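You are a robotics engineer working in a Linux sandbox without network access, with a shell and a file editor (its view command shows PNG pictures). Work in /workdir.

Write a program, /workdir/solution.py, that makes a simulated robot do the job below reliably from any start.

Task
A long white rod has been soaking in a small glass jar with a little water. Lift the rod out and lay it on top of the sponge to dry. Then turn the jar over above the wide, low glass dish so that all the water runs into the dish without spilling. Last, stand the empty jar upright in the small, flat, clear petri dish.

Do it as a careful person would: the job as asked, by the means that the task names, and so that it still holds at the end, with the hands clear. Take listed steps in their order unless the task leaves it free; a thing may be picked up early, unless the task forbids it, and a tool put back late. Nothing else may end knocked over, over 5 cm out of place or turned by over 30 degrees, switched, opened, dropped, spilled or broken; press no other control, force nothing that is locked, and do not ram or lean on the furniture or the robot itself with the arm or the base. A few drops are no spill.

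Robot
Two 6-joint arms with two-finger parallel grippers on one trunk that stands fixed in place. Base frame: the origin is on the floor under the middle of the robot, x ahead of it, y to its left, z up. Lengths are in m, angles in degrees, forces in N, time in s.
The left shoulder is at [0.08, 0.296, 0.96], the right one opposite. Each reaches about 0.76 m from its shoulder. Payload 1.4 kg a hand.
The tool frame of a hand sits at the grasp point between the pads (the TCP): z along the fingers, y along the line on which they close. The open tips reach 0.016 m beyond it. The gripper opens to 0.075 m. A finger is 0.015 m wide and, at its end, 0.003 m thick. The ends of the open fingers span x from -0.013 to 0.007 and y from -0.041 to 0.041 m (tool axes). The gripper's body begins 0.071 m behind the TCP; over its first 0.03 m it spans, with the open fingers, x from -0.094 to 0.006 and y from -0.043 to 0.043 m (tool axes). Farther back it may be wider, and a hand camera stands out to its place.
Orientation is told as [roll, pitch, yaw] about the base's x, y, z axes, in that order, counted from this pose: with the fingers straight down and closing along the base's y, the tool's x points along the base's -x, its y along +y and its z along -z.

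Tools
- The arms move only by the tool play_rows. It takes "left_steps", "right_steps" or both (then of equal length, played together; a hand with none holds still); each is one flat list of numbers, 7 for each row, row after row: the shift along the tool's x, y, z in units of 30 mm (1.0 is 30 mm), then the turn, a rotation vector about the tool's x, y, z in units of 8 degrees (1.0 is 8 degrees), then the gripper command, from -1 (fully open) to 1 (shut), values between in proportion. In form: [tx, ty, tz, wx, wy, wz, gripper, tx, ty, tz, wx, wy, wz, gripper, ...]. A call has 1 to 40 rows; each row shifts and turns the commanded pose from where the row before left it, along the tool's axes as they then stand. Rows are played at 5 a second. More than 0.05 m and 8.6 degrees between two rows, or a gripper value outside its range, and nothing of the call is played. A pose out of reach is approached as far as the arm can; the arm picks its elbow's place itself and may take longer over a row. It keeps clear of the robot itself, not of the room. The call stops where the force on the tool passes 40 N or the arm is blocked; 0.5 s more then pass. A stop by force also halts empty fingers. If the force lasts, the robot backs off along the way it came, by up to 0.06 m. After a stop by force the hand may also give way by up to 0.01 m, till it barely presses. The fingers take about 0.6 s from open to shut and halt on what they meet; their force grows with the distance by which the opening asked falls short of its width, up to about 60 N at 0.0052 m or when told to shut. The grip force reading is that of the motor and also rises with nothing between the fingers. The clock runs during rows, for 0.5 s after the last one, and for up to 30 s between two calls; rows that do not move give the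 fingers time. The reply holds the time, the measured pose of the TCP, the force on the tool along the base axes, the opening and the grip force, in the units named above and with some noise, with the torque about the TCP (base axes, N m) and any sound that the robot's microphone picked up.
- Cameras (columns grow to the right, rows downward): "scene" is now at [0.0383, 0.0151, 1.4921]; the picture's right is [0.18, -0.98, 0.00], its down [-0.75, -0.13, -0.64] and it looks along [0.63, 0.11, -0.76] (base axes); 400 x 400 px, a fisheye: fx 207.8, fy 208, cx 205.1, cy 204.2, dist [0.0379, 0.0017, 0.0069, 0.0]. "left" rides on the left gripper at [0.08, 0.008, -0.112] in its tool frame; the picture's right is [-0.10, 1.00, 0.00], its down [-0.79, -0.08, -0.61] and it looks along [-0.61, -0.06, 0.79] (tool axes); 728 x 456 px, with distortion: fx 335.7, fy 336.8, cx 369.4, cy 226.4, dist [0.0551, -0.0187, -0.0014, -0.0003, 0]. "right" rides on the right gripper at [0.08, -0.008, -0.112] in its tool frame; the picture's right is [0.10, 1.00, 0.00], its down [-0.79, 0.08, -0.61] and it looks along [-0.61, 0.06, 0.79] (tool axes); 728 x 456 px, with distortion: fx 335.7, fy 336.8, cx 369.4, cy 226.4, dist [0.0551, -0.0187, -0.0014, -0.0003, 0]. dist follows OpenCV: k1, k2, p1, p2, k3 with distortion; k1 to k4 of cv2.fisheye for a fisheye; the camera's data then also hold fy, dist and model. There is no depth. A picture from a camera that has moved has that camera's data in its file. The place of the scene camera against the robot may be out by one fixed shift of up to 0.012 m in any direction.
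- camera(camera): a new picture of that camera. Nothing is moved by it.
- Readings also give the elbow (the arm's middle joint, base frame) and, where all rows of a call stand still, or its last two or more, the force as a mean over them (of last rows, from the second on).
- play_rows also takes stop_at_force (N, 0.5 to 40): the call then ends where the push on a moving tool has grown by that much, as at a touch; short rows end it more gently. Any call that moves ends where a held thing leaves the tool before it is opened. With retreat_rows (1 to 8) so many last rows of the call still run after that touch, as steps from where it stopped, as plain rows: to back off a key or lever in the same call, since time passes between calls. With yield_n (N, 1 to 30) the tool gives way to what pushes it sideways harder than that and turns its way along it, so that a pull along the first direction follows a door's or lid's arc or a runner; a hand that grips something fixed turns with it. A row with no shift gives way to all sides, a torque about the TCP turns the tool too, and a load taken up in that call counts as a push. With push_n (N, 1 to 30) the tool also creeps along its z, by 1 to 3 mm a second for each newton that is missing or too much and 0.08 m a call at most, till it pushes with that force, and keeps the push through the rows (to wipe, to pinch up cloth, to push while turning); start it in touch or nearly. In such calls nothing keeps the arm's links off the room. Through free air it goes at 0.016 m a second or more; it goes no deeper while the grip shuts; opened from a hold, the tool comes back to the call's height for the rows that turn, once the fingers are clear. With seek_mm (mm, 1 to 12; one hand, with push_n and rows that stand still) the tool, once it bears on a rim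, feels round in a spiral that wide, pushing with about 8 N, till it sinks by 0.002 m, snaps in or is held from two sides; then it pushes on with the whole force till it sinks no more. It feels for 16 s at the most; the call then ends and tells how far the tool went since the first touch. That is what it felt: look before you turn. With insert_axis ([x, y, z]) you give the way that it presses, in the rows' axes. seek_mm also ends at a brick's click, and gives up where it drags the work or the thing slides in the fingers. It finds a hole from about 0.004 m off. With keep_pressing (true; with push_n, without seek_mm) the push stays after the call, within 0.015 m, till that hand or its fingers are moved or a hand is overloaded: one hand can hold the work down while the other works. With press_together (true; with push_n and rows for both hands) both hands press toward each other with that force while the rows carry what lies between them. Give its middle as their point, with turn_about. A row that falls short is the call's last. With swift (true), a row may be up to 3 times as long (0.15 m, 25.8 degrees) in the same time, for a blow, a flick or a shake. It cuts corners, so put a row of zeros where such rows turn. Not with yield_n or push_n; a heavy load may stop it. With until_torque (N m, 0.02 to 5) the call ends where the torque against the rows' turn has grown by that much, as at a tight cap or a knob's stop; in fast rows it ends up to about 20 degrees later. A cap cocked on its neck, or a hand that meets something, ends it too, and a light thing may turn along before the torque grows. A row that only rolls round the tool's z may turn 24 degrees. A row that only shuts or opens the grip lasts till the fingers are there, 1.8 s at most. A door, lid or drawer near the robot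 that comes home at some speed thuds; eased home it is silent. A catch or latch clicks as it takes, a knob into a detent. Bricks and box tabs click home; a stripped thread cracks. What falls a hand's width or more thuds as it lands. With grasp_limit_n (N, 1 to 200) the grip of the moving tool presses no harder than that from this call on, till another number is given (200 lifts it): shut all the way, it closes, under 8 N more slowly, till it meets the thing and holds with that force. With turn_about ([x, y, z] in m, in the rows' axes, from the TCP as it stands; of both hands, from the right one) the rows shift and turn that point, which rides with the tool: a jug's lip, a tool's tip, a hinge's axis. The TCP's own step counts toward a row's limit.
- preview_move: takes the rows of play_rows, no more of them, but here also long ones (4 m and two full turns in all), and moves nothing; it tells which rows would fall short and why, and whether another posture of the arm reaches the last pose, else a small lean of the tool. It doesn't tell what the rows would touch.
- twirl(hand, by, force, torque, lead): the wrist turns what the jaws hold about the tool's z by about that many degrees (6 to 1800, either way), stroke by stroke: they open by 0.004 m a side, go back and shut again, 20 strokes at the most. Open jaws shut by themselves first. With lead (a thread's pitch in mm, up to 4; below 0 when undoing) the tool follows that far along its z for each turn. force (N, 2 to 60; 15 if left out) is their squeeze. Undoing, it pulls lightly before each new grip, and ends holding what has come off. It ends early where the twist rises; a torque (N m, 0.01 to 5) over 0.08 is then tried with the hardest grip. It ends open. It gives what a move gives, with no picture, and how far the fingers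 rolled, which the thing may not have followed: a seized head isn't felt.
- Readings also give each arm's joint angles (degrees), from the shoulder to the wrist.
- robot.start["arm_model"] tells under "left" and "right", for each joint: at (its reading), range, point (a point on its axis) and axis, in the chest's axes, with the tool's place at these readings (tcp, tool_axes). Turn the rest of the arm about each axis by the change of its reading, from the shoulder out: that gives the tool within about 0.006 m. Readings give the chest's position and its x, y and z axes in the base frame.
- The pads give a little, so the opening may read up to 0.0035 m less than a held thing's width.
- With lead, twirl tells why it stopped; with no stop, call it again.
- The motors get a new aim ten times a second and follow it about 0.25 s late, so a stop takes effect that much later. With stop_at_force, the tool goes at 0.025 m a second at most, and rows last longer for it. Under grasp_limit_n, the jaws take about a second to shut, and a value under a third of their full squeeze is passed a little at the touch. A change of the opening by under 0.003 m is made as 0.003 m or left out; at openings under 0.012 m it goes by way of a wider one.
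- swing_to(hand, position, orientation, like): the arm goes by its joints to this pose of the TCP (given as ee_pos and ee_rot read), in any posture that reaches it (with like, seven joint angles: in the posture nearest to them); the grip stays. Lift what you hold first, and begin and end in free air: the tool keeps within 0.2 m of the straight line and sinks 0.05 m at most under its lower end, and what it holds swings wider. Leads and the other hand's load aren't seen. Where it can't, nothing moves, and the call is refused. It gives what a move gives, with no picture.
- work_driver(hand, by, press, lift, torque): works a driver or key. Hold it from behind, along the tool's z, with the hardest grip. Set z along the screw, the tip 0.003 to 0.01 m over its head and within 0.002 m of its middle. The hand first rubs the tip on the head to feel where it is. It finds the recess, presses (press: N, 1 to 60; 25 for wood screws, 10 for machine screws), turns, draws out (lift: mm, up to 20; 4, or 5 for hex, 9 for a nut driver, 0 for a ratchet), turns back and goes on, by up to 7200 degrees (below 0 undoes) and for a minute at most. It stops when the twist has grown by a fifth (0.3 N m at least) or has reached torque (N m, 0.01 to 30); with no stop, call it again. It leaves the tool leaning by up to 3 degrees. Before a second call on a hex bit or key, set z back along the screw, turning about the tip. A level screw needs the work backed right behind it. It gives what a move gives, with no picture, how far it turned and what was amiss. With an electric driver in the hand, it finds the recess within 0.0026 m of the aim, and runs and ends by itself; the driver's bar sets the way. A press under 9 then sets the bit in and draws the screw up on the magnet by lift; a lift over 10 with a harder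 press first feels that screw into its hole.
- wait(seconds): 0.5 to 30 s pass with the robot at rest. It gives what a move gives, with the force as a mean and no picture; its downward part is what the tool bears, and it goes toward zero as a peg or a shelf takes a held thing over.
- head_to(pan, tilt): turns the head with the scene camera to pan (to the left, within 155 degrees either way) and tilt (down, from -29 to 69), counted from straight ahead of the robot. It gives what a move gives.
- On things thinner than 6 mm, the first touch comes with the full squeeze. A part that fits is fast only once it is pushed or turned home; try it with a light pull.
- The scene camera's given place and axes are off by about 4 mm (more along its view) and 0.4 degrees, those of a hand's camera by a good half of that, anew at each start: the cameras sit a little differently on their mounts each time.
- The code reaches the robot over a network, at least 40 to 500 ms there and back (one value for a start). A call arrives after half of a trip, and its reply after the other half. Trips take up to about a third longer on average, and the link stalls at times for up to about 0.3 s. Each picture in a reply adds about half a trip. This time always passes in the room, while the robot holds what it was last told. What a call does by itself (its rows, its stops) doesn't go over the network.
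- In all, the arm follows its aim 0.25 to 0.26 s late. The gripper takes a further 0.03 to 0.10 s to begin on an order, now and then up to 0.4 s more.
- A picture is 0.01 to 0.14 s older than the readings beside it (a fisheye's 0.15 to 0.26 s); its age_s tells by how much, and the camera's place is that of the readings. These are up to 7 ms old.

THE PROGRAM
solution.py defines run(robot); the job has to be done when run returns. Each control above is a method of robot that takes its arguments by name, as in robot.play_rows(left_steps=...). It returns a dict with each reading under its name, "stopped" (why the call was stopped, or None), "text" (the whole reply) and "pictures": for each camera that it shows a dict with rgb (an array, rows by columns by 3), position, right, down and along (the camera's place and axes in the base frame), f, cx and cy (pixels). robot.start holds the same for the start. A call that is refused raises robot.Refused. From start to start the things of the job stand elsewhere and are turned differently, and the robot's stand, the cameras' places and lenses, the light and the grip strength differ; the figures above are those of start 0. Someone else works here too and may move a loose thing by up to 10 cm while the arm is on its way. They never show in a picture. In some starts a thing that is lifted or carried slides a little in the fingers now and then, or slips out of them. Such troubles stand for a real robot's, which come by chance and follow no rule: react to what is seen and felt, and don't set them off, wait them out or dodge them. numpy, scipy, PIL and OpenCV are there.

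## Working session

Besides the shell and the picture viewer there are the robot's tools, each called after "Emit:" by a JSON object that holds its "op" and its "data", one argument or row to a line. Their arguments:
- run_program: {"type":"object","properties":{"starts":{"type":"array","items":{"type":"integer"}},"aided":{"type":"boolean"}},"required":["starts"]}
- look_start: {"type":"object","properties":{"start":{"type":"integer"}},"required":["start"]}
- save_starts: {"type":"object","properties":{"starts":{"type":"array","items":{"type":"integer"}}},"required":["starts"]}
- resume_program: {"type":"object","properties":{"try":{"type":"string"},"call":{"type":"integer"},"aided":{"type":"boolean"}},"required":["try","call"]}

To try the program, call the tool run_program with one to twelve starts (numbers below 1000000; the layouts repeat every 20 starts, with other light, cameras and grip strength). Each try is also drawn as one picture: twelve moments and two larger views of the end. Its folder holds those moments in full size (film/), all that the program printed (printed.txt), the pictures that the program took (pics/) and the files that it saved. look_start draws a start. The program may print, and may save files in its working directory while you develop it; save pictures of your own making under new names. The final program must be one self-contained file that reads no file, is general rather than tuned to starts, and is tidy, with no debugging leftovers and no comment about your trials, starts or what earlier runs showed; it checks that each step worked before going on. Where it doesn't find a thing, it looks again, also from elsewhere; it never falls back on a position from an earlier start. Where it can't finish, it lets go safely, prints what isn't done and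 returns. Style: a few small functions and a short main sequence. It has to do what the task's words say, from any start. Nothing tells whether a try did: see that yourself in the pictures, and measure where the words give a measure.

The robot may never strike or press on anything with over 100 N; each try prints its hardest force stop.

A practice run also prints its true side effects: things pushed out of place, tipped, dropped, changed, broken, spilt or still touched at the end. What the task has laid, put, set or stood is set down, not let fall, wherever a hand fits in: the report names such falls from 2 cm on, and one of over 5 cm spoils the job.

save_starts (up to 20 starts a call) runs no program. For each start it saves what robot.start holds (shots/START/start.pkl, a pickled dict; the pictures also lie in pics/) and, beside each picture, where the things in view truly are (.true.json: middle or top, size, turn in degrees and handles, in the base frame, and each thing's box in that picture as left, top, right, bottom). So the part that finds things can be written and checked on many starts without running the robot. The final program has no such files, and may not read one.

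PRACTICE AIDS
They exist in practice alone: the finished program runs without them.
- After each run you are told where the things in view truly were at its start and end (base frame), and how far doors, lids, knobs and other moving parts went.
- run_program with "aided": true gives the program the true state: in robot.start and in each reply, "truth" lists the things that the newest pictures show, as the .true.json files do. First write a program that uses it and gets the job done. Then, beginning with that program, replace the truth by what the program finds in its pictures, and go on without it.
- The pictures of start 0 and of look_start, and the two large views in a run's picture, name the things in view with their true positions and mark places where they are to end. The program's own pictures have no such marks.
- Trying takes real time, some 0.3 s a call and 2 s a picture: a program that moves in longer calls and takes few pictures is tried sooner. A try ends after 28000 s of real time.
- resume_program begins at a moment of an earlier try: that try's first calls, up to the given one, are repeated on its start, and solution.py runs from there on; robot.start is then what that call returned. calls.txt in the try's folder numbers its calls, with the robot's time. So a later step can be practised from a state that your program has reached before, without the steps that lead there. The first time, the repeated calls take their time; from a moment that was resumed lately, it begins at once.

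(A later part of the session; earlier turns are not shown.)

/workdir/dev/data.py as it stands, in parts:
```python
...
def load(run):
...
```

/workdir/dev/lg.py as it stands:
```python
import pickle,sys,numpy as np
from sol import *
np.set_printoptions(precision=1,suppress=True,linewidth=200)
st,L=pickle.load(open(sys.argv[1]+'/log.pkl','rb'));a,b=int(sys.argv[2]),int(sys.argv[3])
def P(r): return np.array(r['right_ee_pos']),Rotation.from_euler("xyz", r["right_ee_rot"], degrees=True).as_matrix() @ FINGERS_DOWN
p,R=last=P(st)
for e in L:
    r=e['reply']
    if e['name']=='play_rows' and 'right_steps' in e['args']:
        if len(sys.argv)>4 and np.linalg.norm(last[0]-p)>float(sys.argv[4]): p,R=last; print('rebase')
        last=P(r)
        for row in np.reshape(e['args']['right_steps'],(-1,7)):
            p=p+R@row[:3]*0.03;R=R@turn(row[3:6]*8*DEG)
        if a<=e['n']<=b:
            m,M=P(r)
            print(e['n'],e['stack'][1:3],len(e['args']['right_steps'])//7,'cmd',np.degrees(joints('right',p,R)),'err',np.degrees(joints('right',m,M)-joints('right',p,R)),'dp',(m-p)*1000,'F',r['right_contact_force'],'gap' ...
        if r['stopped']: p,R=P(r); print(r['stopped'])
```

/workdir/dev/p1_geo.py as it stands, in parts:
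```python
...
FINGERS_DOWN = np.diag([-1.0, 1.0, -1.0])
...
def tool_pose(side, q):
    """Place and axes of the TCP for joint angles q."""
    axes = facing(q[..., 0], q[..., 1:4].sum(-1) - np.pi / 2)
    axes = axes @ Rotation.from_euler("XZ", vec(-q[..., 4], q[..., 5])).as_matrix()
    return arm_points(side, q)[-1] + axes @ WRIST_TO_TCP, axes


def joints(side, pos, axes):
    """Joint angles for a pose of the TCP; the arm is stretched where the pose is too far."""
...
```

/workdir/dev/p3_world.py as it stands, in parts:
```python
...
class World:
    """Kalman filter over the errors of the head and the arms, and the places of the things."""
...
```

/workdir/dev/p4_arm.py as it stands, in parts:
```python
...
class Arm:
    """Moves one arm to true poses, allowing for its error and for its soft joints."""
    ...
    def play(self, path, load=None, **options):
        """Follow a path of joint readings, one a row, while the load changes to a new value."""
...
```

```bash
cd /workdir/dev; sed -n '/jar grasp/,$p' ../runs/019_start5/printed.txt | grep -v "^pour" | cut -c1-150 | head -60; python3 lg.py ../runs/019_start5 45 120 | cut -c1-170
```

```text
jar grasp 0.013833300891363306 [ 0. 40.] 0.065
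  loc 49 right jar OK [0.86 0.86] [ 0.626 -0.011] [-12.   6.]
  loc 56 right jar OK [0.93 0.92] [ 0.625 -0.011] [-13.   6.]
  loc 69 right jar OK [0.62 0.63] [ 0.626 -0.011] [-12.   6.]
jar gap 0.0623
    ~ call 72 108.7 rod jar [0.641, -0.016, 0.936] tilt 1 yaw -46.0
    ~ call 73 110.5 rod jar [0.637, -0.018, 0.958] tilt 0 yaw -46.0
    ~ call 75 112.8 rod jar [0.637, -0.019, 0.96] tilt 0 yaw -46.0
    ~ call 77 115.2 rod jar [0.637, -0.018, 0.962] tilt 0 yaw -46.0
jar gap 0.0623 [-0.065  3.    -3.     3.     0.684  0.304]
    ~ call 80 118.8 rod jar [0.636, -0.016, 1.049] tilt 11 yaw -47.0
    ~ call 81 120.0 rod jar [0.634, -0.017, 1.047] tilt 10 yaw -47.0
  loc 86 right dish -- [0.37 0.37] [0.593 0.2  ] [-9.  5.]
  loc 87 scene dish OK [0.96 0.96] [0.593 0.2  ] [-9.  5.]
    ~ call 88 128.9 rod jar [0.55, 0.119, 1.044] tilt 10 yaw -30.0
    ~ call 91 132.5 rod jar [0.548, 0.12, 1.044] tilt 10 yaw -30.0
    ~ call 93 134.9 rod jar [0.55, 0.118, 1.043] tilt 10 yaw -30.0
  loc 94 right dish -- [0.37 0.51] [0.593 0.2  ] [-9.  5.]
    ~ call 95 138.9 rod jar [0.588, 0.116, 1.047] tilt 29 yaw -15.0
    ~ call 96 140.1 rod jar [0.591, 0.114, 1.046] tilt 29 yaw -14.0
    ~ call 98 142.4 rod jar [0.59, 0.112, 1.047] tilt 29 yaw -14.0
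    ~ call 102 147.9 rod jar [0.625, 0.121, 1.045] tilt 51 yaw 5.0
    ~ call 109 156.4 rod jar [0.644, 0.137, 1.037] tilt 66 yaw 29.0
    ~ call 116 165.3 rod jar [0.641, 0.139, 1.008] tilt 77 yaw 57.0
    ! 116 stops so far: 1
    ! 116 stopped in row 9 (right hand): the arm was blocked; the commanded pose is now the measured one
Traceback (most recent call last):
  File "solution.py", line 827, in run
    try: _run(spy)
         ~~~~^^^^^
  File "solution.py", line 783, in run
    pour(robot, arm, world, held)
    ~~~~^^^^^^^^^^^^^^^^^^^^^^^^^
  File "solution.py", line 734, in pour
    arm.reach(pose, spin=15 * DEG, within=0.008)
    ~~~~~~~~~^^^^^^^^^^^^^^^^^^^^^^^^^^^^^^^^^^^
  File "solution.py", line 486, in reach
    self.move(*poses, **pace)
    ~~~~~~~~~^^^^^^^^^^^^^^^^
  File "solution.py", line 472, in move
    self.play(np.array([np.interp(ticks, times, column) for column in fine.T]).T)
    ~~~~~~~~~^^^^^^^^^^^^^^^^^^^^^^^^^^^^^^^^^^^^^^^^^^^^^^^^^^^^^^^^^^^^^^^^^^^^
  File "solution.py", line 460, in play
    raise Trouble("the %s arm was stopped: %s" % (self.side, reply["stopped"]))
<run_path>.Trouble: the right arm was stopped: stopped in row 9 (right hand): the arm was blocked; the commanded pose is now the measured one
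......................................................................................................................................................
45 ['settle', 'reach'] 3 cmd [27.3 33.3 68.7 25.7 -0.6  0.5] err [ 0.4 -3.4  6.2 -7.2 -1.1 -0.6] dp [0.2 0.1 9.1] F [-5.5, -2.7, -2.1] gap 0.0749
46 ['settle', 'reach'] 3 cmd [27.3 33.5 68.7 25.7 -0.4  0.5] err [ 0.3 -3.4  6.2 -7.4 -1.1 -0.6] dp [ 0.7 -0.2  9.6] F [-5.7, -2.7, -1.4] gap 0.0749
47 ['settle', 'reach'] 3 cmd [27.4 33.5 68.7 25.7 -0.4  0.5] err [ 0.3 -3.4  6.2 -7.3 -1.1 -0.7] dp [ 1.  -0.5  9.1] F [-2.3, -1.1, -0.8] gap 0.0749
48 ['settle', 'reach'] 3 cmd [27.3 33.4 68.7 25.7 -0.4  0.6] err [ 0.3 -3.2  6.2 -7.3 -1.2 -0.7] dp [ 1.  -0.2  8. ] F [-3.5, -0.9, -1.0] gap 0.0749
50 ['move', 'reach'] 6 cmd [27.1 41.9 61.  23.8 -0.3  0.4] err [ 0.3 -3.2  5.7 -7.1 -1.1 -0.6] dp [ 2.7  0.8 13.2] F [-4.9, -3.2, -1.4] gap 0.0749
51 ['settle', 'reach'] 3 cmd [27.2 41.5 61.  24.9 -0.4  0.5] err [ 0.2 -2.8  5.9 -7.6 -0.9 -0.5] dp [3.8 0.7 7.7] F [-1.4, -0.4, -0.8] gap 0.0749
52 ['settle', 'reach'] 3 cmd [27.3 41.  61.  24.9 -0.5  0.3] err [ 0.2 -2.2  5.7 -6.9 -0.8 -0.4] dp [2.8 0.6 2.2] F [-3.7, -1.7, -2.1] gap 0.0749
53 ['settle', 'reach'] 3 cmd [27.3 40.4 61.  24.9 -0.6  0.1] err [ 0.2 -1.9  5.8 -7.3 -0.9 -0.2] dp [ 3.3  1.4 -1.4] F [2.1, 2.2, 0.3] gap 0.0749
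54 ['settle', 'reach'] 3 cmd [27.2 40.3 61.  24.9 -0.4 -0. ] err [ 0.3 -1.9  5.9 -7.3 -1.1 -0.1] dp [ 3.2  1.3 -1.8] F [2.7, 2.2, -0.1] gap 0.0749
55 ['settle', 'reach'] 3 cmd [27.2 40.5 61.  24.9 -0.3 -0.1] err [ 0.2 -2.   5.7 -7.2 -0.8 -0. ] dp [ 3.3  1.7 -0. ] F [3.0, 1.1, -0.4] gap 0.0749
57 ['move', 'reach'] 4 cmd [27.2 42.3 60.6 24.9 -0.4 -0.1] err [ 0.2 -3.7  5.9 -7.2 -0.8 -0. ] dp [ 2.3  0.4 16. ] F [-4.7, -2.6, -0.7] gap 0.0749
58 ['settle', 'reach'] 3 cmd [27.4 42.8 60.6 24.9 -0.9 -0.1] err [ 0.1 -3.2  5.5 -6.8 -0.3 -0.2] dp [ 2.6  0.9 13.2] F [-1.4, -1.5, -0.5] gap 0.0749
59 ['settle', 'reach'] 3 cmd [27.4 42.3 60.6 24.9 -1.1  0.3] err [ 0.2 -2.8  5.4 -6.8 -0.5 -0.5] dp [2.6 1.3 8.9] F [-3.2, -1.6, -0.9] gap 0.0749
60 ['settle', 'reach'] 3 cmd [27.2 41.8 60.6 24.9 -0.8  0.3] err [ 0.2 -2.3  5.5 -7.1 -0.7 -0.4] dp [3.6 1.2 4.8] F [3.0, 2.2, 1.1] gap 0.0749
61 ['settle', 'reach'] 3 cmd [27.4 41.5 60.6 24.9 -0.7  0.3] err [ 0.1 -1.9  5.3 -7.  -0.8 -0.4] dp [4.3 0.6 1.4] F [5.2, 2.6, 0.6] gap 0.0749
62 ['settle', 'reach'] 3 cmd [27.3 41.  60.6 24.9 -0.7  0.2] err [ 0.1 -1.9  5.7 -7.  -0.8 -0.3] dp [ 3.5  0.3 -0.8] F [6.0, 2.7, 0.4] gap 0.0749
63 ['move', 'reach'] 9 cmd [27.3 53.3 47.6 26.8 -0.7  0.2] err [ 0.1 -3.3  5.2 -6.8 -0.8 -0.3] dp [ 5.6  1.7 18. ] F [-7.8, -3.4, -2.5] gap 0.0749
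64 ['settle', 'reach'] 3 cmd [27.4 53.6 47.6 26.8 -0.6  0.2] err [ 0.1 -3.5  5.4 -7.  -0.8 -0.3] dp [ 6.   0.9 19.6] F [-5.6, -2.5, -0.6] gap 0.0749
65 ['settle', 'reach'] 3 cmd [27.4 53.8 47.6 26.8 -0.6  0.2] err [ 0.1 -3.4  5.4 -7.  -0.9 -0.3] dp [ 6.4  0.7 18.8] F [-1.5, -1.6, 1.4] gap 0.0749
66 ['settle', 'reach'] 3 cmd [27.4 53.8 47.6 26.8 -0.5  0.1] err [ 0.1 -3.3  5.1 -6.8 -1.  -0.3] dp [ 6.3  1.1 18.3] F [-3.0, -0.9, 0.6] gap 0.0749
67 ['settle', 'reach'] 3 cmd [27.3 53.5 47.6 26.8 -0.5  0.1] err [ 0.1 -3.1  5.4 -6.9 -1.  -0.3] dp [ 5.8  0.9 15.1] F [-5.9, -3.3, -1.3] gap 0.0749
68 ['settle', 'reach'] 3 cmd [27.4 53.5 47.6 26.8 -0.4  0.1] err [-0.  -3.1  5.3 -6.8 -0.6 -0.3] dp [ 6.2  0.6 15.3] F [-4.2, -1.7, -0.5] gap 0.0749
70 ['grip', 'pick_jar'] 3 cmd [27.4 53.5 47.6 26.8 -0.4  0.1] err [-0.  -3.1  5.3 -6.7 -0.7 -0.3] dp [ 6.   0.2 15.1] F [-5.1, -2.9, 0.1] gap 0.0623
72 ['bear', 'pick_jar'] 6 cmd [27.4 51.  46.7 22.8 -0.4  0.1] err [ 0.1 -1.   6.7 -4.2 -0.9 -0.4] dp [ -4.6  -3.9 -27. ] F [3.9, 2.0, -2.5] gap 0.0623
73 ['move', 'reach'] 6 cmd [27.5 53.8 37.5 31.8 -0.4  0.4] err [ 0.  -4.1 11.4 -7.4 -0.9 -0.6] dp [ -4.4  -5.4 -16.2] F [-6.0, -3.2, -4.8] gap 0.0623
74 ['settle', 'reach'] 3 cmd [27.6 54.2 37.5 31.8 -0.8  0.5] err [ 0.  -4.4 11.1 -7.1 -0.6 -0.5] dp [ -5.   -5.1 -11.9] F [-4.0, -2.4, -2.6] gap 0.0623
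75 ['settle', 'reach'] 3 cmd [27.6 54.2 37.5 31.8 -0.7  0.4] err [-0.  -4.4 10.8 -6.9 -0.7 -0.5] dp [ -4.8  -5.2 -10.1] F [-7.6, -3.2, -5.6] gap 0.0623
76 ['settle', 'reach'] 3 cmd [27.6 54.2 37.5 31.8 -0.8  0.5] err [-0.  -4.4 10.8 -6.9 -0.7 -0.6] dp [ -4.8  -5.2 -10.1] F [-6.7, -3.7, -4.9] gap 0.0623
77 ['settle', 'reach'] 3 cmd [27.6 54.2 37.5 31.8 -0.8  0.5] err [-0.1 -4.3 10.4 -6.6 -0.6 -0.5] dp [-4.5 -5.5 -9. ] F [-8.3, -4.0, -5.5] gap 0.0623
78 ['settle', 'reach'] 3 cmd [27.6 54.2 37.5 31.8 -0.8  0.2] err [ 0.  -4.1  9.9 -6.3 -0.8 -0.2] dp [-4.2 -4.9 -8.6] F [-1.6, -1.3, -2.3] gap 0.0623
80 ['move', 'reach'] 8 cmd [27.7 46.  35.9 28.6 -1.2  0.6] err [ 0.2 -4.7 13.9 -7.4 -0.7 -0.6] dp [ -6.9  -3.5 -29.7] F [4.2, 2.2, -2.7] gap 0.0623
81 ['settle', 'reach'] 3 cmd [27.3 47.4 35.9 29.7 -0.6  0.7] err [ 0.3 -6.1 14.  -7.8 -1.1 -0.7] dp [ -9.2  -4.7 -13.7] F [0.5, 1.2, -1.0] gap 0.0623
82 ['settle', 'reach'] 3 cmd [27.3 47.4 35.9 29.7 -0.5  0.7] err [ 0.3 -6.1 14.1 -7.9 -0.8 -0.7] dp [ -9.2  -4.7 -14.1] F [-2.5, -0.6, -4.0] gap 0.0623
83 ['settle', 'reach'] 3 cmd [27.5 47.4 35.9 29.7 -1.3  0.7] err [ 0.3 -6.1 13.9 -7.9 -0.4 -0.7] dp [ -9.5  -3.8 -13.2] F [0.3, -0.5, -1.1] gap 0.0623
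84 ['settle', 'reach'] 3 cmd [27.3 47.4 35.9 29.7 -1.2  0.8] err [ 0.3 -6.  13.6 -7.6 -0.5 -0.7] dp [ -9.5  -3.7 -13.2] F [-0.9, -0.1, -2.2] gap 0.0623
85 ['settle', 'reach'] 3 cmd [27.4 47.4 35.9 29.7 -1.1  0.8] err [ 0.3 -5.9 13.6 -7.6 -0.6 -0.7] dp [ -9.3  -3.9 -13.3] F [-2.9, -1.1, -2.9] gap 0.0623
88 ['move', 'reach'] 12 cmd [41.8 51.3 28.7 33.   1.1 -0.7] err [ 0.5 -6.9 16.  -8.8 -1.7 -1.1] dp [ -6.7  -6.  -15. ] F [-5.4, -4.1, -5.0] gap 0.0623
89 ['settle', 'reach'] 3 cmd [41.3 51.3 28.7 33.   1.6  0.3] err [ 0.7 -6.9 15.9 -8.7 -1.9 -1.5] dp [ -7.7  -4.7 -15.1] F [-1.6, -2.2, -2.0] gap 0.0623
90 ['settle', 'reach'] 3 cmd [41.2 51.3 28.7 33.   1.9  0.5] err [ 0.8 -6.9 15.9 -8.7 -2.  -1.7] dp [ -7.8  -4.6 -15.2] F [-2.1, -0.5, -2.7] gap 0.0623
91 ['settle', 'reach'] 3 cmd [41.1 51.3 28.7 33.   2.1  0.6] err [ 0.7 -6.9 16.  -8.8 -1.6 -1.5] dp [ -8.3  -4.1 -15.5] F [2.9, 1.8, 0.1] gap 0.0623
92 ['settle', 'reach'] 3 cmd [41.2 51.3 28.7 33.   1.3  0.5] err [ 0.6 -7.  16.3 -9.  -1.1 -1.3] dp [ -8.4  -4.1 -16.1] F [1.3, 1.4, 0.1] gap 0.0623
93 ['settle', 'reach'] 3 cmd [41.4 51.3 28.7 33.   1.2  0.2] err [ 0.5 -6.8 15.7 -8.5 -1.1 -1.3] dp [ -7.7  -4.6 -15.7] F [0.9, 1.3, -1.0] gap 0.0623
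95 ['move', 'reach'] 14 cmd [ 40.6  53.   30.6  24.    2.4 -30. ] err [ 0.7 -6.  14.  -7.1 -1.4 -0.4] dp [-10.3  -3.4 -15.5] F [-11.6, -8.6, -7.1] gap 0.0623
96 ['settle', 'reach'] 3 cmd [ 40.5  53.   29.7  25.1   1.9 -30.5] err [ 0.5 -5.9 14.9 -8.2 -0.8 -0.8] dp [ -8.2  -2.3 -19.5] F [2.2, 2.3, -0.8] gap 0.0623
97 ['settle', 'reach'] 3 cmd [ 40.9  53.   29.7  25.1   1.5 -30.1] err [ 0.5 -5.9 14.9 -7.9 -0.8 -1.2] dp [ -7.8  -3.6 -20.2] F [-4.8, -5.3, -5.7] gap 0.0623
98 ['settle', 'reach'] 3 cmd [ 40.7  53.   29.7  25.1   1.8 -29.8] err [ 0.5 -6.1 14.6 -7.4 -1.  -1.1] dp [ -8.5  -4.5 -18.5] F [-5.5, -4.5, -6.0] gap 0.0623
99 ['settle', 'reach'] 3 cmd [ 40.8  53.   29.7  25.1   1.8 -30.1] err [ 0.4 -5.9 14.3 -7.3 -1.1 -0.9] dp [ -7.9  -4.8 -17.9] F [0.7, 0.9, -1.9] gap 0.0623
100 ['settle', 'reach'] 3 cmd [ 40.7  53.   29.7  25.1   1.9 -30.3] err [ 0.5 -5.9 14.3 -7.3 -1.3 -0.6] dp [ -8.4  -4.2 -18.2] F [3.0, 2.4, -0.6] gap 0.0623
102 ['move', 'reach'] 12 cmd [ 41.   54.4  36.2  11.8   1.5 -55.1] err [ 0.3 -4.2 10.5 -5.1 -0.7 -0.7] dp [ -7.4  -4.8 -15.8] F [-1.6, -1.3, -1.7] gap 0.0623
103 ['settle', 'reach'] 3 cmd [ 41.1  54.4  35.3  12.9   1.4 -55.1] err [ 0.2 -4.1 10.7 -5.3 -0.5 -0.6] dp [ -6.7  -4.5 -18.6] F [-7.1, -5.6, -5.3] gap 0.0623
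104 ['settle', 'reach'] 3 cmd [ 41.2  54.4  35.3  12.9   1.3 -55.2] err [ 0.2 -4.1 10.7 -5.4 -0.5 -0.6] dp [ -6.6  -4.4 -18.4] F [-2.1, -2.4, -2.3] gap 0.0623
105 ['settle', 'reach'] 3 cmd [ 41.2  54.4  35.3  12.9   1.2 -55.2] err [ 0.2 -4.  10.6 -5.3 -0.5 -0.6] dp [ -6.4  -4.4 -18.4] F [0.8, 0.3, -1.3] gap 0.0623
106 ['settle', 'reach'] 3 cmd [ 41.3  54.4  35.3  12.9   1.1 -55.2] err [ 0.2 -4.  10.6 -5.3 -0.4 -0.7] dp [ -6.2  -4.5 -18.4] F [0.6, -0.2, -1.1] gap 0.0623
107 ['settle', 'reach'] 3 cmd [ 41.3  54.4  35.3  12.9   1.1 -55.1] err [ 0.1 -4.  10.7 -5.5 -0.4 -0.7] dp [ -5.9  -4.6 -19.1] F [-6.7, -7.0, -5.0] gap 0.0623
109 ['move', 'reach'] 9 cmd [ 41.9  58.3  35.5   4.7   0.5 -71.9] err [ 0.1 -3.   8.9 -3.9 -0.4 -0.4] dp [ -5.   -3.9 -22.9] F [-12.9, -11.8, -5.6] gap 0.0623
110 ['settle', 'reach'] 3 cmd [ 41.9  58.3  35.3   5.8   0.5 -72. ] err [ 0.2 -2.9  8.9 -4.9 -0.4 -0.5] dp [ -4.3  -3.  -19. ] F [1.3, 0.1, -1.3] gap 0.0623
111 ['settle', 'reach'] 3 cmd [ 41.9  58.3  35.3   5.8   0.5 -72.1] err [ 0.1 -2.9  8.7 -4.7 -0.4 -0.5] dp [ -4.3  -3.  -19.1] F [1.2, 0.1, -1.8] gap 0.0623
112 ['settle', 'reach'] 3 cmd [ 41.9  58.3  35.3   5.8   0.5 -72.1] err [ 0.1 -2.9  8.8 -4.8 -0.3 -0.4] dp [ -4.3  -3.  -19.3] F [-3.1, -3.0, -3.2] gap 0.0623
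113 ['settle', 'reach'] 3 cmd [ 41.9  58.3  35.3   5.8   0.4 -72.1] err [ 0.1 -2.9  8.8 -4.8 -0.3 -0.4] dp [ -4.3  -3.  -19.3] F [-2.8, -2.9, -3.3] gap 0.0623
114 ['settle', 'reach'] 3 cmd [ 42.   58.3  35.3   5.8   0.4 -72.1] err [ 0.1 -2.9  8.9 -4.8 -0.2 -0.4] dp [ -4.2  -3.1 -19.4] F [-2.0, -2.7, -3.3] gap 0.0623
116 ['move', 'reach'] 9 cmd [ 42.6  53.4  49.4  -7.   -0.2 -86.9] err [ 0.   1.2  5.   0.  -0.2 -0.1] dp [ -1.6  -1.5 -57.3] F [-3.3, -2.6, -1.5] gap 0.0623
stopped in row 9 (right hand): the arm was blocked; the commanded pose is now the measured one
```

```bash
cd /workdir/dev; python3 lg.py ../runs/019_start5 1 45 | cut -c1-150; grep '!' ../runs/019_start5/printed.txt
```

```text
3 ['move', 'survey'] 15 cmd [26.9  1.8 74.3 63.3 -0.3  0.2] err [-0.1  0.6  0.3  0.3 -0.3  0.2] dp [ 0.7 -1.4 -6.1] F [0.9, 0.0, -0.5] gap 0.0749
5 ['move', 'survey'] 6 cmd [16.1 -4.8 81.3 59.4 -1.2 -0.8] err [ 0.1  0.4 -0.3  0.4  0.5  0. ] dp [-0.4  2.  -1.3] F [1.8, 0.7, 0.7] gap 0.0749
7 ['move', 'pick_rod'] 8 cmd [27.1 21.2 60.7 54.4 -1.4 -0.9] err [-0.2 -0.8  0.9 -0.2  0.2  0.1] dp [-2.2 -2.6  1. ] F [-2.2, -2.3, -1.4] gap 0.0749
10 ['move', 'reach'] 12 cmd [ 19.4  22.5  97.9 -25.2   6.2  23.8] err [ 0.3 -0.8 -0.3  0.6 -0.7 -0.2] dp [-1.6  0.5  7.4] F [-0.8, 0.1, 2.1] gap 0.074
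12 ['move', 'reach'] 8 cmd [ 20.   35.7  78.7 -19.8   4.9  23.1] err [-0.2 -0.7  0.6 -0.6  0.3  0.1] dp [-1.5 -1.7  5.3] F [-10.7, -4.5, -2.5] gap 0.0
14 ['grip', 'pick_rod'] 3 cmd [ 20.   35.7  78.7 -19.8   4.9  23.1] err [-0.2 -0.7  0.5 -0.6  0.4  0. ] dp [-1.6 -1.3  5.7] F [-3.4, -2.0, -0.2] gap 0
15 ['grip', 'pick_rod'] 3 cmd [ 20.   35.7  78.7 -19.8   4.9  23.1] err [-0.2 -0.7  0.4 -0.6  0.5  0.2] dp [-1.4 -1.   6.6] F [-5.2, -2.7, -0.5] gap 0
16 ['move', 'pick_rod'] 13 cmd [27.6 25.6 67.  -9.6 -1.5 -0.4] err [-0.2  1.   0.9 -0.3  0.5  0.5] dp [  4.8   2.1 -17.1] F [0.7, -0.5, -3.0] gap 0.00
18 ['move', 'lay_rod'] 20 cmd [27.3 26.9 68.3 -9.3 -1.5 96.9] err [ 0.  -0.3  0.2 -0.1  0.  -0.4] dp [-1.6 -0.3  2. ] F [0.7, 0.0, 1.1] gap 0.0066
21 ['move', 'lay_rod'] 17 cmd [13.6 39.7 41.3 83.6 -2.7 96.9] err [ 0.3 -0.8  1.1 -2.7 -0.  -0. ] dp [6.3 4.  4.1] F [-7.1, -1.8, -5.3] gap 0.0066
24 ['move', 'reach'] 9 cmd [14.  33.5 69.  61.8 -3.  96.6] err [ 0.   0.9 -0.1  0.1  0.1  0.2] dp [-0.3  0.5 -7.1] F [6.9, 0.8, 0.9] gap 0.0066
25 ['settle', 'reach'] 3 cmd [13.8 33.3 68.3 62.7 -2.7 96.3] err [ 0.2  0.8  0.6 -0.3 -0.1  0.6] dp [-1.   1.1 -9.6] F [1.6, 0.7, -1.8] gap 0.0066
26 ['settle', 'reach'] 3 cmd [13.7 33.4 67.7 62.6 -2.5 96.1] err [ 0.1  0.6  0.8 -0.1 -0.3  0.4] dp [-2.5 -0.3 -9.6] F [-0.4, 0.9, -2.8] gap 0.0066
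27 ['settle', 'reach'] 3 cmd [13.9 33.7 67.9 62.1 -2.4 96.5] err [-0.   0.3  0.4  0.1 -0.3 -0.1] dp [-1.9 -1.7 -5.6] F [0.5, -0.5, -0.7] gap 0.0066
28 ['settle', 'reach'] 3 cmd [14.  33.9 68.4 62.2 -2.5 96.8] err [-0.2  0.2 -0.  -0.  -0.2 -0.3] dp [ 0.5 -1.8 -1.3] F [1.9, 0.5, 1.2] gap 0.0066
29 ['settle', 'reach'] 3 cmd [14.1 34.1 68.8 62.5 -2.6 96.9] err [-0.   0.   0.1 -0.3 -0.1 -0.1] dp [ 0.8 -0.3 -0.6] F [1.6, 0.7, 0.6] gap 0.0066
32 ['move', 'reach'] 7 cmd [14.5 34.2 73.4 57.4 -3.3 96.3] err [-0.2  0.1 -0.7  0.7  0.3  0.3] dp [ 0.6 -0.7  2.6] F [-0.3, -0.2, 0.4] gap 0.0066
33 ['move', 'reach'] 5 cmd [14.5 34.7 74.8 55.9 -3.3 96.3] err [-0.1 -0.4 -0.1 -0.1  0.3  0.3] dp [ 1.5 -0.1  3.9] F [-3.1, -1.0, 1.9] gap 0.0066
35 ['grip', 'lay_rod'] 3 cmd [14.5 34.7 74.8 55.9 -3.3 96.3] err [-0.1 -0.3 -0.2 -0.1  0.2  0.2] dp [ 1.6 -0.2  3.9] F [-1.3, -0.4, 0.1] gap 0.0143
36 ['grip', 'lay_rod'] 3 cmd [14.5 34.7 74.8 55.9 -3.3 96.3] err [-0.2 -0.4 -0.1 -0.1  0.2  0. ] dp [ 1.4 -0.3  3.8] F [-2.4, -1.1, -0.6] gap 0.0294
38 ['move', 'lay_rod'] 10 cmd [14.3 40.3 41.8 84.  -3.3 96.3] err [-0.1 -0.4  0.  -3.   0.1  0.3] dp [11.4  2.8  6.7] F [-11.8, -4.0, -6.2] gap 0.0294
39 ['grip', 'lay_rod'] 3 cmd [14.3 40.3 41.8 84.  -3.3 96.3] err [-0.  -0.4 -0.  -3.8  0.1  0.3] dp [14.8  4.   8.7] F [0.0, 0.1, 0.3] gap 0.0749
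41 ['move', 'pick_jar'] 22 cmd [28.3 19.  63.6 53.8 -1.6 -0.6] err [ 0.3 -4.9  9.9 -8.2 -1.3  0.4] dp [-2.6 -2.3 -6.8] F [3.1, 1.7, 2.3] gap 0.0749
43 ['move', 'reach'] 10 cmd [27.6 30.9 72.5 21.8 -1.2  0.2] err [ 0.3 -3.3  5.1 -6.4 -0.9 -0.6] dp [ 0.2 -0.  14. ] F [0.3, 0.4, 2.6] gap 0.0749
44 ['settle', 'reach'] 3 cmd [27.4 32.6 68.7 25.7 -0.8  0.4] err [ 0.4 -3.5  6.4 -7.5 -1.1 -0.6] dp [0.1 0.3 9.8] F [-4.6, -3.7, -2.3] gap 0.0749
45 ['settle', 'reach'] 3 cmd [27.3 33.3 68.7 25.7 -0.6  0.5] err [ 0.4 -3.4  6.2 -7.2 -1.1 -0.6] dp [0.2 0.1 9.1] F [-5.5, -2.7, -2.1] gap 0.0749
stopped in row 9 (right hand): the arm was blocked; the commanded pose is now the measured one
    ! 39 right hand out of reach, approached as far as the arm can: row 1 (row 1: the arm can't take that pose from this posture; short by 0.0 m and 4.0 degrees)
    ! 116 stops so far: 1
    ! 116 stopped in row 9 (right hand): the arm was blocked; the commanded pose is now the measured one
```

```bash
cd /workdir/dev; python3 - <<'E'
import pickle
st,L=pickle.load(open('../runs/019_start5/log.pkl','rb'))
for j in st['arm_model']['right']['joints'] if isinstance(st['arm_model']['right'],dict) and 'joints' in st['arm_model']['right'] else [st['arm_model']['right']]: print(j)
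for e in L:
    if e['n'] in (21,38,39,41): print(e['reply']['right_joint angles'], e['reply']['text'].split('\n')[-1][:300])
E
cat p1_geo.py p2_vis.py p3_world.py p4_arm.py > ../solution.py; cat >> ../solution.py <<'E'
def run(robot):
    w=World();w['right']=0;arm=Arm(robot,w,'right')
    arm.play(np.linspace(arm.q,np.radians([0,20,70,30,0,0]),15))
    def prev(tag,q0,q1,n=20):
        path=np.radians(np.vstack([np.linspace([0,20,70,30,0,0],q0,15)[1:],np.linspace(q0,q1,n+1)[1:]]))
        pos, axes = tool_pose('right', np.vstack([arm.aim,path]))
        shifts = np.einsum("nji,nj->ni", axes[:-1], np.diff(pos, axis=0)) / 0.03
        turns = Rotation.from_matrix(axes[:-1].transpose(0, 2, 1) @ axes[1:]).as_rotvec(degrees=True) / 8
        r=robot.preview_move(right_steps=np.c_[shifts,turns,[-1]*len(path)].ravel().tolist())
        print(tag,'|',r['text'][:130].replace('\n',' '))
    for roll in (0,96,-96): prev('j4 roll %d'%roll,[0,30,50,72,0,roll],[0,30,50,92,0,roll])
    for roll in (0,-113): prev('j4- roll %d'%roll,[0,50,70,-72,0,roll],[0,50,70,-92,0,roll])
    prev('j3',[0,50,32,10,0,0],[0,50,12,10,0,0])
    prev('j6',[0,30,70,10,0,-102],[0,30,70,10,0,-122])
    prev('j5',[0,30,70,10,72,0],[0,30,70,10,92,0])
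    prev('j2',[0,0,90,40,0,0],[0,-40,90,40,0,0])
E
```

```text
{'at': [-0.21, 26.78, 0.0, 93.44, 59.67, 89.55, -0.29], 'range': [[-148.0, 173.0], [-88.0, 118.0], [0.0, 0.0], [2.0, 175.0], [-88.0, 88.0], [2.0, 178.0], [-118.0, 118.0]], 'point': [[0.06, -0.3, -0.0409], [0.08, -0.3, 0.0], [0.08, -0.3, 0.0], [0.199, -0.3005, 0.2357], [0.4409, -0.3014, 0.1642], [0.4805, -0.3015, 0.0903], [0.4411, -0.3011, 0.0549]], 'axis': [[0.0, 0.0, 1.0], [0.0036, 1.0, 0.0], [0.0, 0.0, 0.0], [0.0036, 1.0, 0.0], [0.0036, 1.0, 0.0], [-1.0, 0.0036, -0.002], [0.002, 0.0078, -1.0]], 'slides': [False, False, False, False, False, False, False], 'tcp': [0.3973, -0.3001, -0.0762], 'tool_axes': [[-1.0, -0.0014, -0.0021], [-0.0014, 1.0, 0.0078], [0.002, 0.0078, -1.0]]}
[13.9, 38.9, 0.0, 42.5, 80.8, 92.7, 96.9] head pan, tilt: [0.0, 45.0]
[14.2, 39.9, 0.0, 42.0, 80.9, 93.1, 96.7] head pan, tilt: [0.0, 45.0]
[14.3, 39.9, 0.0, 41.7, 80.1, 93.1, 96.7] head pan, tilt: [0.0, 45.0]
[28.6, 14.1, 0.0, 73.6, 45.5, 92.9, -0.2] head pan, tilt: [0.0, 45.0]
```

Emit:
{"op": "run_program", "data": {
  "starts": [5],
  "aided": true
}}

```text
start 5: the program ran to its end; ended at 4 s after 10 calls; force stops 0; side effects: none; picture: runs/020_start5/film.png
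truly, at the start (base frame, m): white stirring rod middle [0.651, -0.029, 0.98], turned -45.0 degrees; sponge middle [0.515, -0.084, 0.896]; rod jar middle [0.636, -0.014, 0.935], turned -45.0 degrees; crystallising dish middle [0.602, 0.195, 0.922], turned -37.0 degrees; petri dish middle [0.632, -0.16, 0.887], turned -132.0 degrees; lab wipes box middle [0.545, 0.468, 1.051], turned -56.0 degrees; masking tape roll middle [0.771, -0.255, 0.904], turned -45.0 degrees
truly, at the end (base frame, m): white stirring rod middle [0.651, -0.029, 0.98], turned -45.0 degrees; sponge middle [0.515, -0.084, 0.896]; rod jar middle [0.636, -0.014, 0.935], turned -45.0 degrees; crystallising dish middle [0.602, 0.195, 0.922], turned -37.0 degrees; petri dish middle [0.632, -0.16, 0.887], turned -132.0 degrees; masking tape roll middle [0.771, -0.255, 0.904], turned -45.0 degrees; lab wipes box middle [0.545, 0.468, 1.051], turned -56.0 degrees; yellow spray bottle middle [0.715, -0.642, 1.06], turned -10.0 degrees; yellow spray bottle trigger middle [0.743, -0.647, 1.185], turned to -0.0 degrees (shut 0.0, open 20.0); calculator middle [0.94, -0.315, 0.89], turned -65.0 degrees
truly, parts that move: yellow spray bottle trigger turns from 0 (shut) to 20 (open) degrees: -0 at the start, -0 to -0 on the way, -0 at the end
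j4 roll 0 | right hand would fall short: row 32, 34 (row 32: joint 4 at its end (1 is at the shoulder); short by 0.004 m and 1.0 degrees; no c
j4 roll 96 | right hand would fall short: row 32 (row 32: joint 4 at its end (1 is at the shoulder); short by 0.004 m and 1.0 degrees; no clear
j4 roll -96 | right hand would fall short: row 32 (row 32: joint 4 at its end (1 is at the shoulder); short by 0.004 m and 1.0 degrees; no clear
j4- roll 0 | right hand would fall short: row 31, 33 (row 31: joint 4 at its end (1 is at the shoulder); short by 0.003 m and 1.0 degrees; no c
j4- roll -113 | right hand would fall short: row 31, 32, 33, 34 (row 31: joint 4 at its end (1 is at the shoulder); short by 0.004 m and 1.0 degre
j3 | every row is in reach
j6 | right hand would fall short: row 33 (row 33: joint 6 at its end (1 is at the shoulder); short by 0.002 m and 3.0 degrees; no clear
j5 | right hand would fall short: row 33 (row 33: joint 5 at its end (1 is at the shoulder); short by 0.004 m and 2.0 degrees; no clear
j2 | every row is in reach
```

```bash
cd /workdir/dev; cat p1_geo.py > ../solution.py; cat >> ../solution.py <<'E'
np.set_printoptions(precision=1,suppress=True)
def run(robot):
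    S={}
    def P(r): return np.array(r['right_ee_pos']),Rotation.from_euler("xyz", r["right_ee_rot"], degrees=True).as_matrix() @ FINGERS_DOWN
    def sync(q):
        p,R=tool_pose('right',np.radians(q));S['q']=np.array(q,float)
        robot.swing_to(hand='right',position=p.tolist(),orientation=Rotation.from_matrix(R@FINGERS_DOWN).as_euler('xyz',degrees=True).tolist())
    def go(tag,q,n,still=0,**k):
        path=np.radians(np.vstack([np.linspace(S['q'],q,n+1)]+[q]*still));S['q']=np.array(q,float)
        pos,axes=tool_pose('right',path)
        shifts = np.einsum("nji,nj->ni", axes[:-1], np.diff(pos, axis=0)) / 0.03
        turns = Rotation.from_matrix(axes[:-1].transpose(0, 2, 1) @ axes[1:]).as_rotvec(degrees=True) / 8
        r=robot.play_rows(right_steps=np.c_[shifts,turns,[1]*len(shifts)].ravel().tolist(),**k)
        p,R=P(r)
        if tag: print(tag,n,'lag %.0f'%(np.linalg.norm(p-pos[-1])*1000),np.degrees(joints('right',p,R)-path[-1])[1:4],(r['stopped'] or '')[:50],'OOR' if 'out of reach' in r['text'] else '')
        if r['stopped']: sync(q)
    A=[15,55,28,10,0,0];B=[15,47,46,0,0,0];A0=[15,52,30,10,0,0]
    sync([27,43,33,40,0,0])
    def reset(): go('',A0,10);go('reset',A,4)
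    for n,still in ((4,0),(7,0),(10,0),(20,0),(4,8)):
        reset();go('AB still %d'%still,B,n,still)
    go('on',[15,44,52,-3,0,0],12)
    go('on',[15,42,52,-1,0,0],12)
    go('roll',[15,42,52,-1,0,30],12)
    for n in (10,20):
        reset();go('AB+roll',B[:5]+[25],n)
E
```

```text
(no output)
```

Emit:
{"op": "resume_program", "data": {
  "try": "010_start5",
  "call": 65,
  "aided": true
}}

```text
start 5: the program ran to its end; ended at 162 s after 27 calls; force stops 0; side effects: rod jar is still touched; picture: runs/021_start5/film.png
truly, at the start (base frame, m): white stirring rod middle [0.651, -0.029, 0.98], turned -45.0 degrees; sponge middle [0.515, -0.084, 0.896]; rod jar middle [0.636, -0.014, 0.935], turned -45.0 degrees; crystallising dish middle [0.602, 0.195, 0.922], turned -37.0 degrees; petri dish middle [0.632, -0.16, 0.887], turned -132.0 degrees; lab wipes box middle [0.545, 0.468, 1.051], turned -56.0 degrees; masking tape roll middle [0.771, -0.255, 0.904], turned -45.0 degrees
truly, at the end (base frame, m): white stirring rod middle [0.514, -0.077, 0.916], turned -173.0 degrees; sponge middle [0.515, -0.084, 0.896]; rod jar middle [0.741, -0.096, 1.02], turned -63.0 degrees; crystallising dish middle [0.602, 0.195, 0.922], turned -37.0 degrees; petri dish middle [0.632, -0.16, 0.887], turned -132.0 degrees; masking tape roll middle [0.771, -0.255, 0.904], turned -45.0 degrees; lab wipes box middle [0.545, 0.468, 1.051], turned -56.0 degrees; calculator middle [0.94, -0.315, 0.89], turned -65.0 degrees; blue tape roll middle [1.06, -0.182, 0.892], turned -45.0 degrees
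reset 4 lag 28 [-0.3  2.6  2.5]  
AB still 0 4 lag 43 [ 2.3 -0.2  4. ]  
reset 4 lag 37 [-0.3  3.9  1.9]  
AB still 0 7 lag 45 [ 2.6 -0.4  4.3]  
reset 4 lag 29 [-0.   2.2  2.6]  
AB still 0 10 lag 50 [2.4 0.6 3.9]  
reset 4 lag 31 [-0.7  3.9  1.8]  
AB still 0 20 lag 51 [2.3 0.9 3.9]  
reset 4 lag 28 [-0.7  3.4  1.9]  
AB still 8 4 lag 41 [1.6 1.  3.3]  
on 12 lag 49 [2.3 0.7 3.7]  
on 12 lag 50 [2.3 1.5 2.5]  
roll 12 lag 49 [1.9 1.8 2.9]  
reset 4 lag 34 [-0.6  4.1  1.7]  
AB+roll 10 lag 74 [2.5 2.  6.6] stopped in row 10 (right hand): the arm was blocke 
reset 4 lag 31 [-0.2  2.7  2.4]  
AB+roll 20 lag 72 [3.  0.7 7.5] stopped in row 20 (right hand): the arm was blocke
```

```bash
cd /workdir; python3 - <<'E'
s=open('solution.py').read()
s=s[:s.index("    for n,still in")]
s=s.replace("def go(tag,q,n,still=0,**k):","def go(tag,q,n,still=0,relax=0,**k):").replace("+[q]*still));S['q']=np.array(q,float)","+[np.add(q,relax*np.array([0,1.4,0.9,1.1,0,0]))]*still));S['q']=np.degrees(path[-1])")
s+='''    R=lambda r:B[:5]+[r]
    reset();go('still8',R(25),10,8)
    reset();go('relax.5',R(25),10,2,0.5)
    reset();go('relax1',R(25),10,2,1)
    reset();go('relax.5 long',R(25),25,2,0.5)
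    reset();go('roll5',R(5),10)
    reset();go('roll12',R(12),10)
    reset();go('roll60',R(60),15)
    reset();go('roll-25',R(-25),10)
    reset();go('short',R(25),4)
    reset();go('swift',R(25),10,swift=True)
    reset();go('AB',B,12);go('then roll',R(15),8)
    reset();go('AB j1',[17]+B[1:],10)
'''
open('solution.py','w').write(s)
E
```

```text
(no output)
```

Emit:
{"op": "resume_program", "data": {
  "try": "010_start5",
  "call": 65,
  "aided": true
}}

```text
start 5: the program ran to its end; ended at 193 s after 40 calls; force stops 0; side effects: rod jar is still touched; picture: runs/022_start5/film.png
truly, at the start (base frame, m): white stirring rod middle [0.651, -0.029, 0.98], turned -45.0 degrees; sponge middle [0.515, -0.084, 0.896]; rod jar middle [0.636, -0.014, 0.935], turned -45.0 degrees; crystallising dish middle [0.602, 0.195, 0.922], turned -37.0 degrees; petri dish middle [0.632, -0.16, 0.887], turned -132.0 degrees; lab wipes box middle [0.545, 0.468, 1.051], turned -56.0 degrees; masking tape roll middle [0.771, -0.255, 0.904], turned -45.0 degrees
truly, at the end (base frame, m): white stirring rod middle [0.514, -0.077, 0.916], turned -173.0 degrees; sponge middle [0.515, -0.084, 0.896]; rod jar middle [0.742, -0.107, 1.015], turned -55.0 degrees; crystallising dish middle [0.602, 0.195, 0.922], turned -37.0 degrees; petri dish middle [0.632, -0.16, 0.887], turned -132.0 degrees; masking tape roll middle [0.771, -0.255, 0.904], turned -45.0 degrees; lab wipes box middle [0.545, 0.468, 1.051], turned -56.0 degrees
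reset 4 lag 31 [-0.2  3.   2.1]  
still8 10 lag 52 [2.2 1.4 3.4]  
reset 4 lag 25 [-0.1  1.4  3.3]  
relax.5 10 lag 48 [2.1 0.9 3.6]  
reset 4 lag 33 [0.5 1.9 2.8]  
relax1 10 lag 43 [1.5 1.4 3. ]  
reset 4 lag 27 [-0.2  2.2  2.7]  
relax.5 long 25 lag 45 [2.3 0.5 3.4]  
reset 4 lag 27 [0.9 0.2 3.5]  
roll5 10 lag 47 [ 2.7 -0.3  4.3]  
reset 4 lag 27 [0.7 0.8 3. ]  
roll12 10 lag 47 [2.5 0.3 3.6]  
reset 4 lag 31 [0.9 0.9 3.1]  
roll60 15 lag 50 [ 2.8 -0.3  4.4]  
reset 4 lag 30 [0.3 1.9 2.7]  
roll-25 10 lag 48 [2.2 0.9 3.5]  
reset 4 lag 27 [0.5 1.  3.1]  
short 4 lag 46 [2.1 0.7 3.9]  
reset 4 lag 30 [-0.1  2.7  1.9]  
swift 10 lag 74 [2.8 1.4 7.1] stopped in row 10 (right hand): the arm was blocke 
reset 4 lag 31 [0.1 2.4 2.4]  
AB 12 lag 51 [2.5 0.5 3.9]  
then roll 8 lag 50 [2.1 1.4 3.3]  
reset 4 lag 28 [-1.   4.1  1.3]  
AB j1 10 lag 50 [2.5 0.5 4. ]
```

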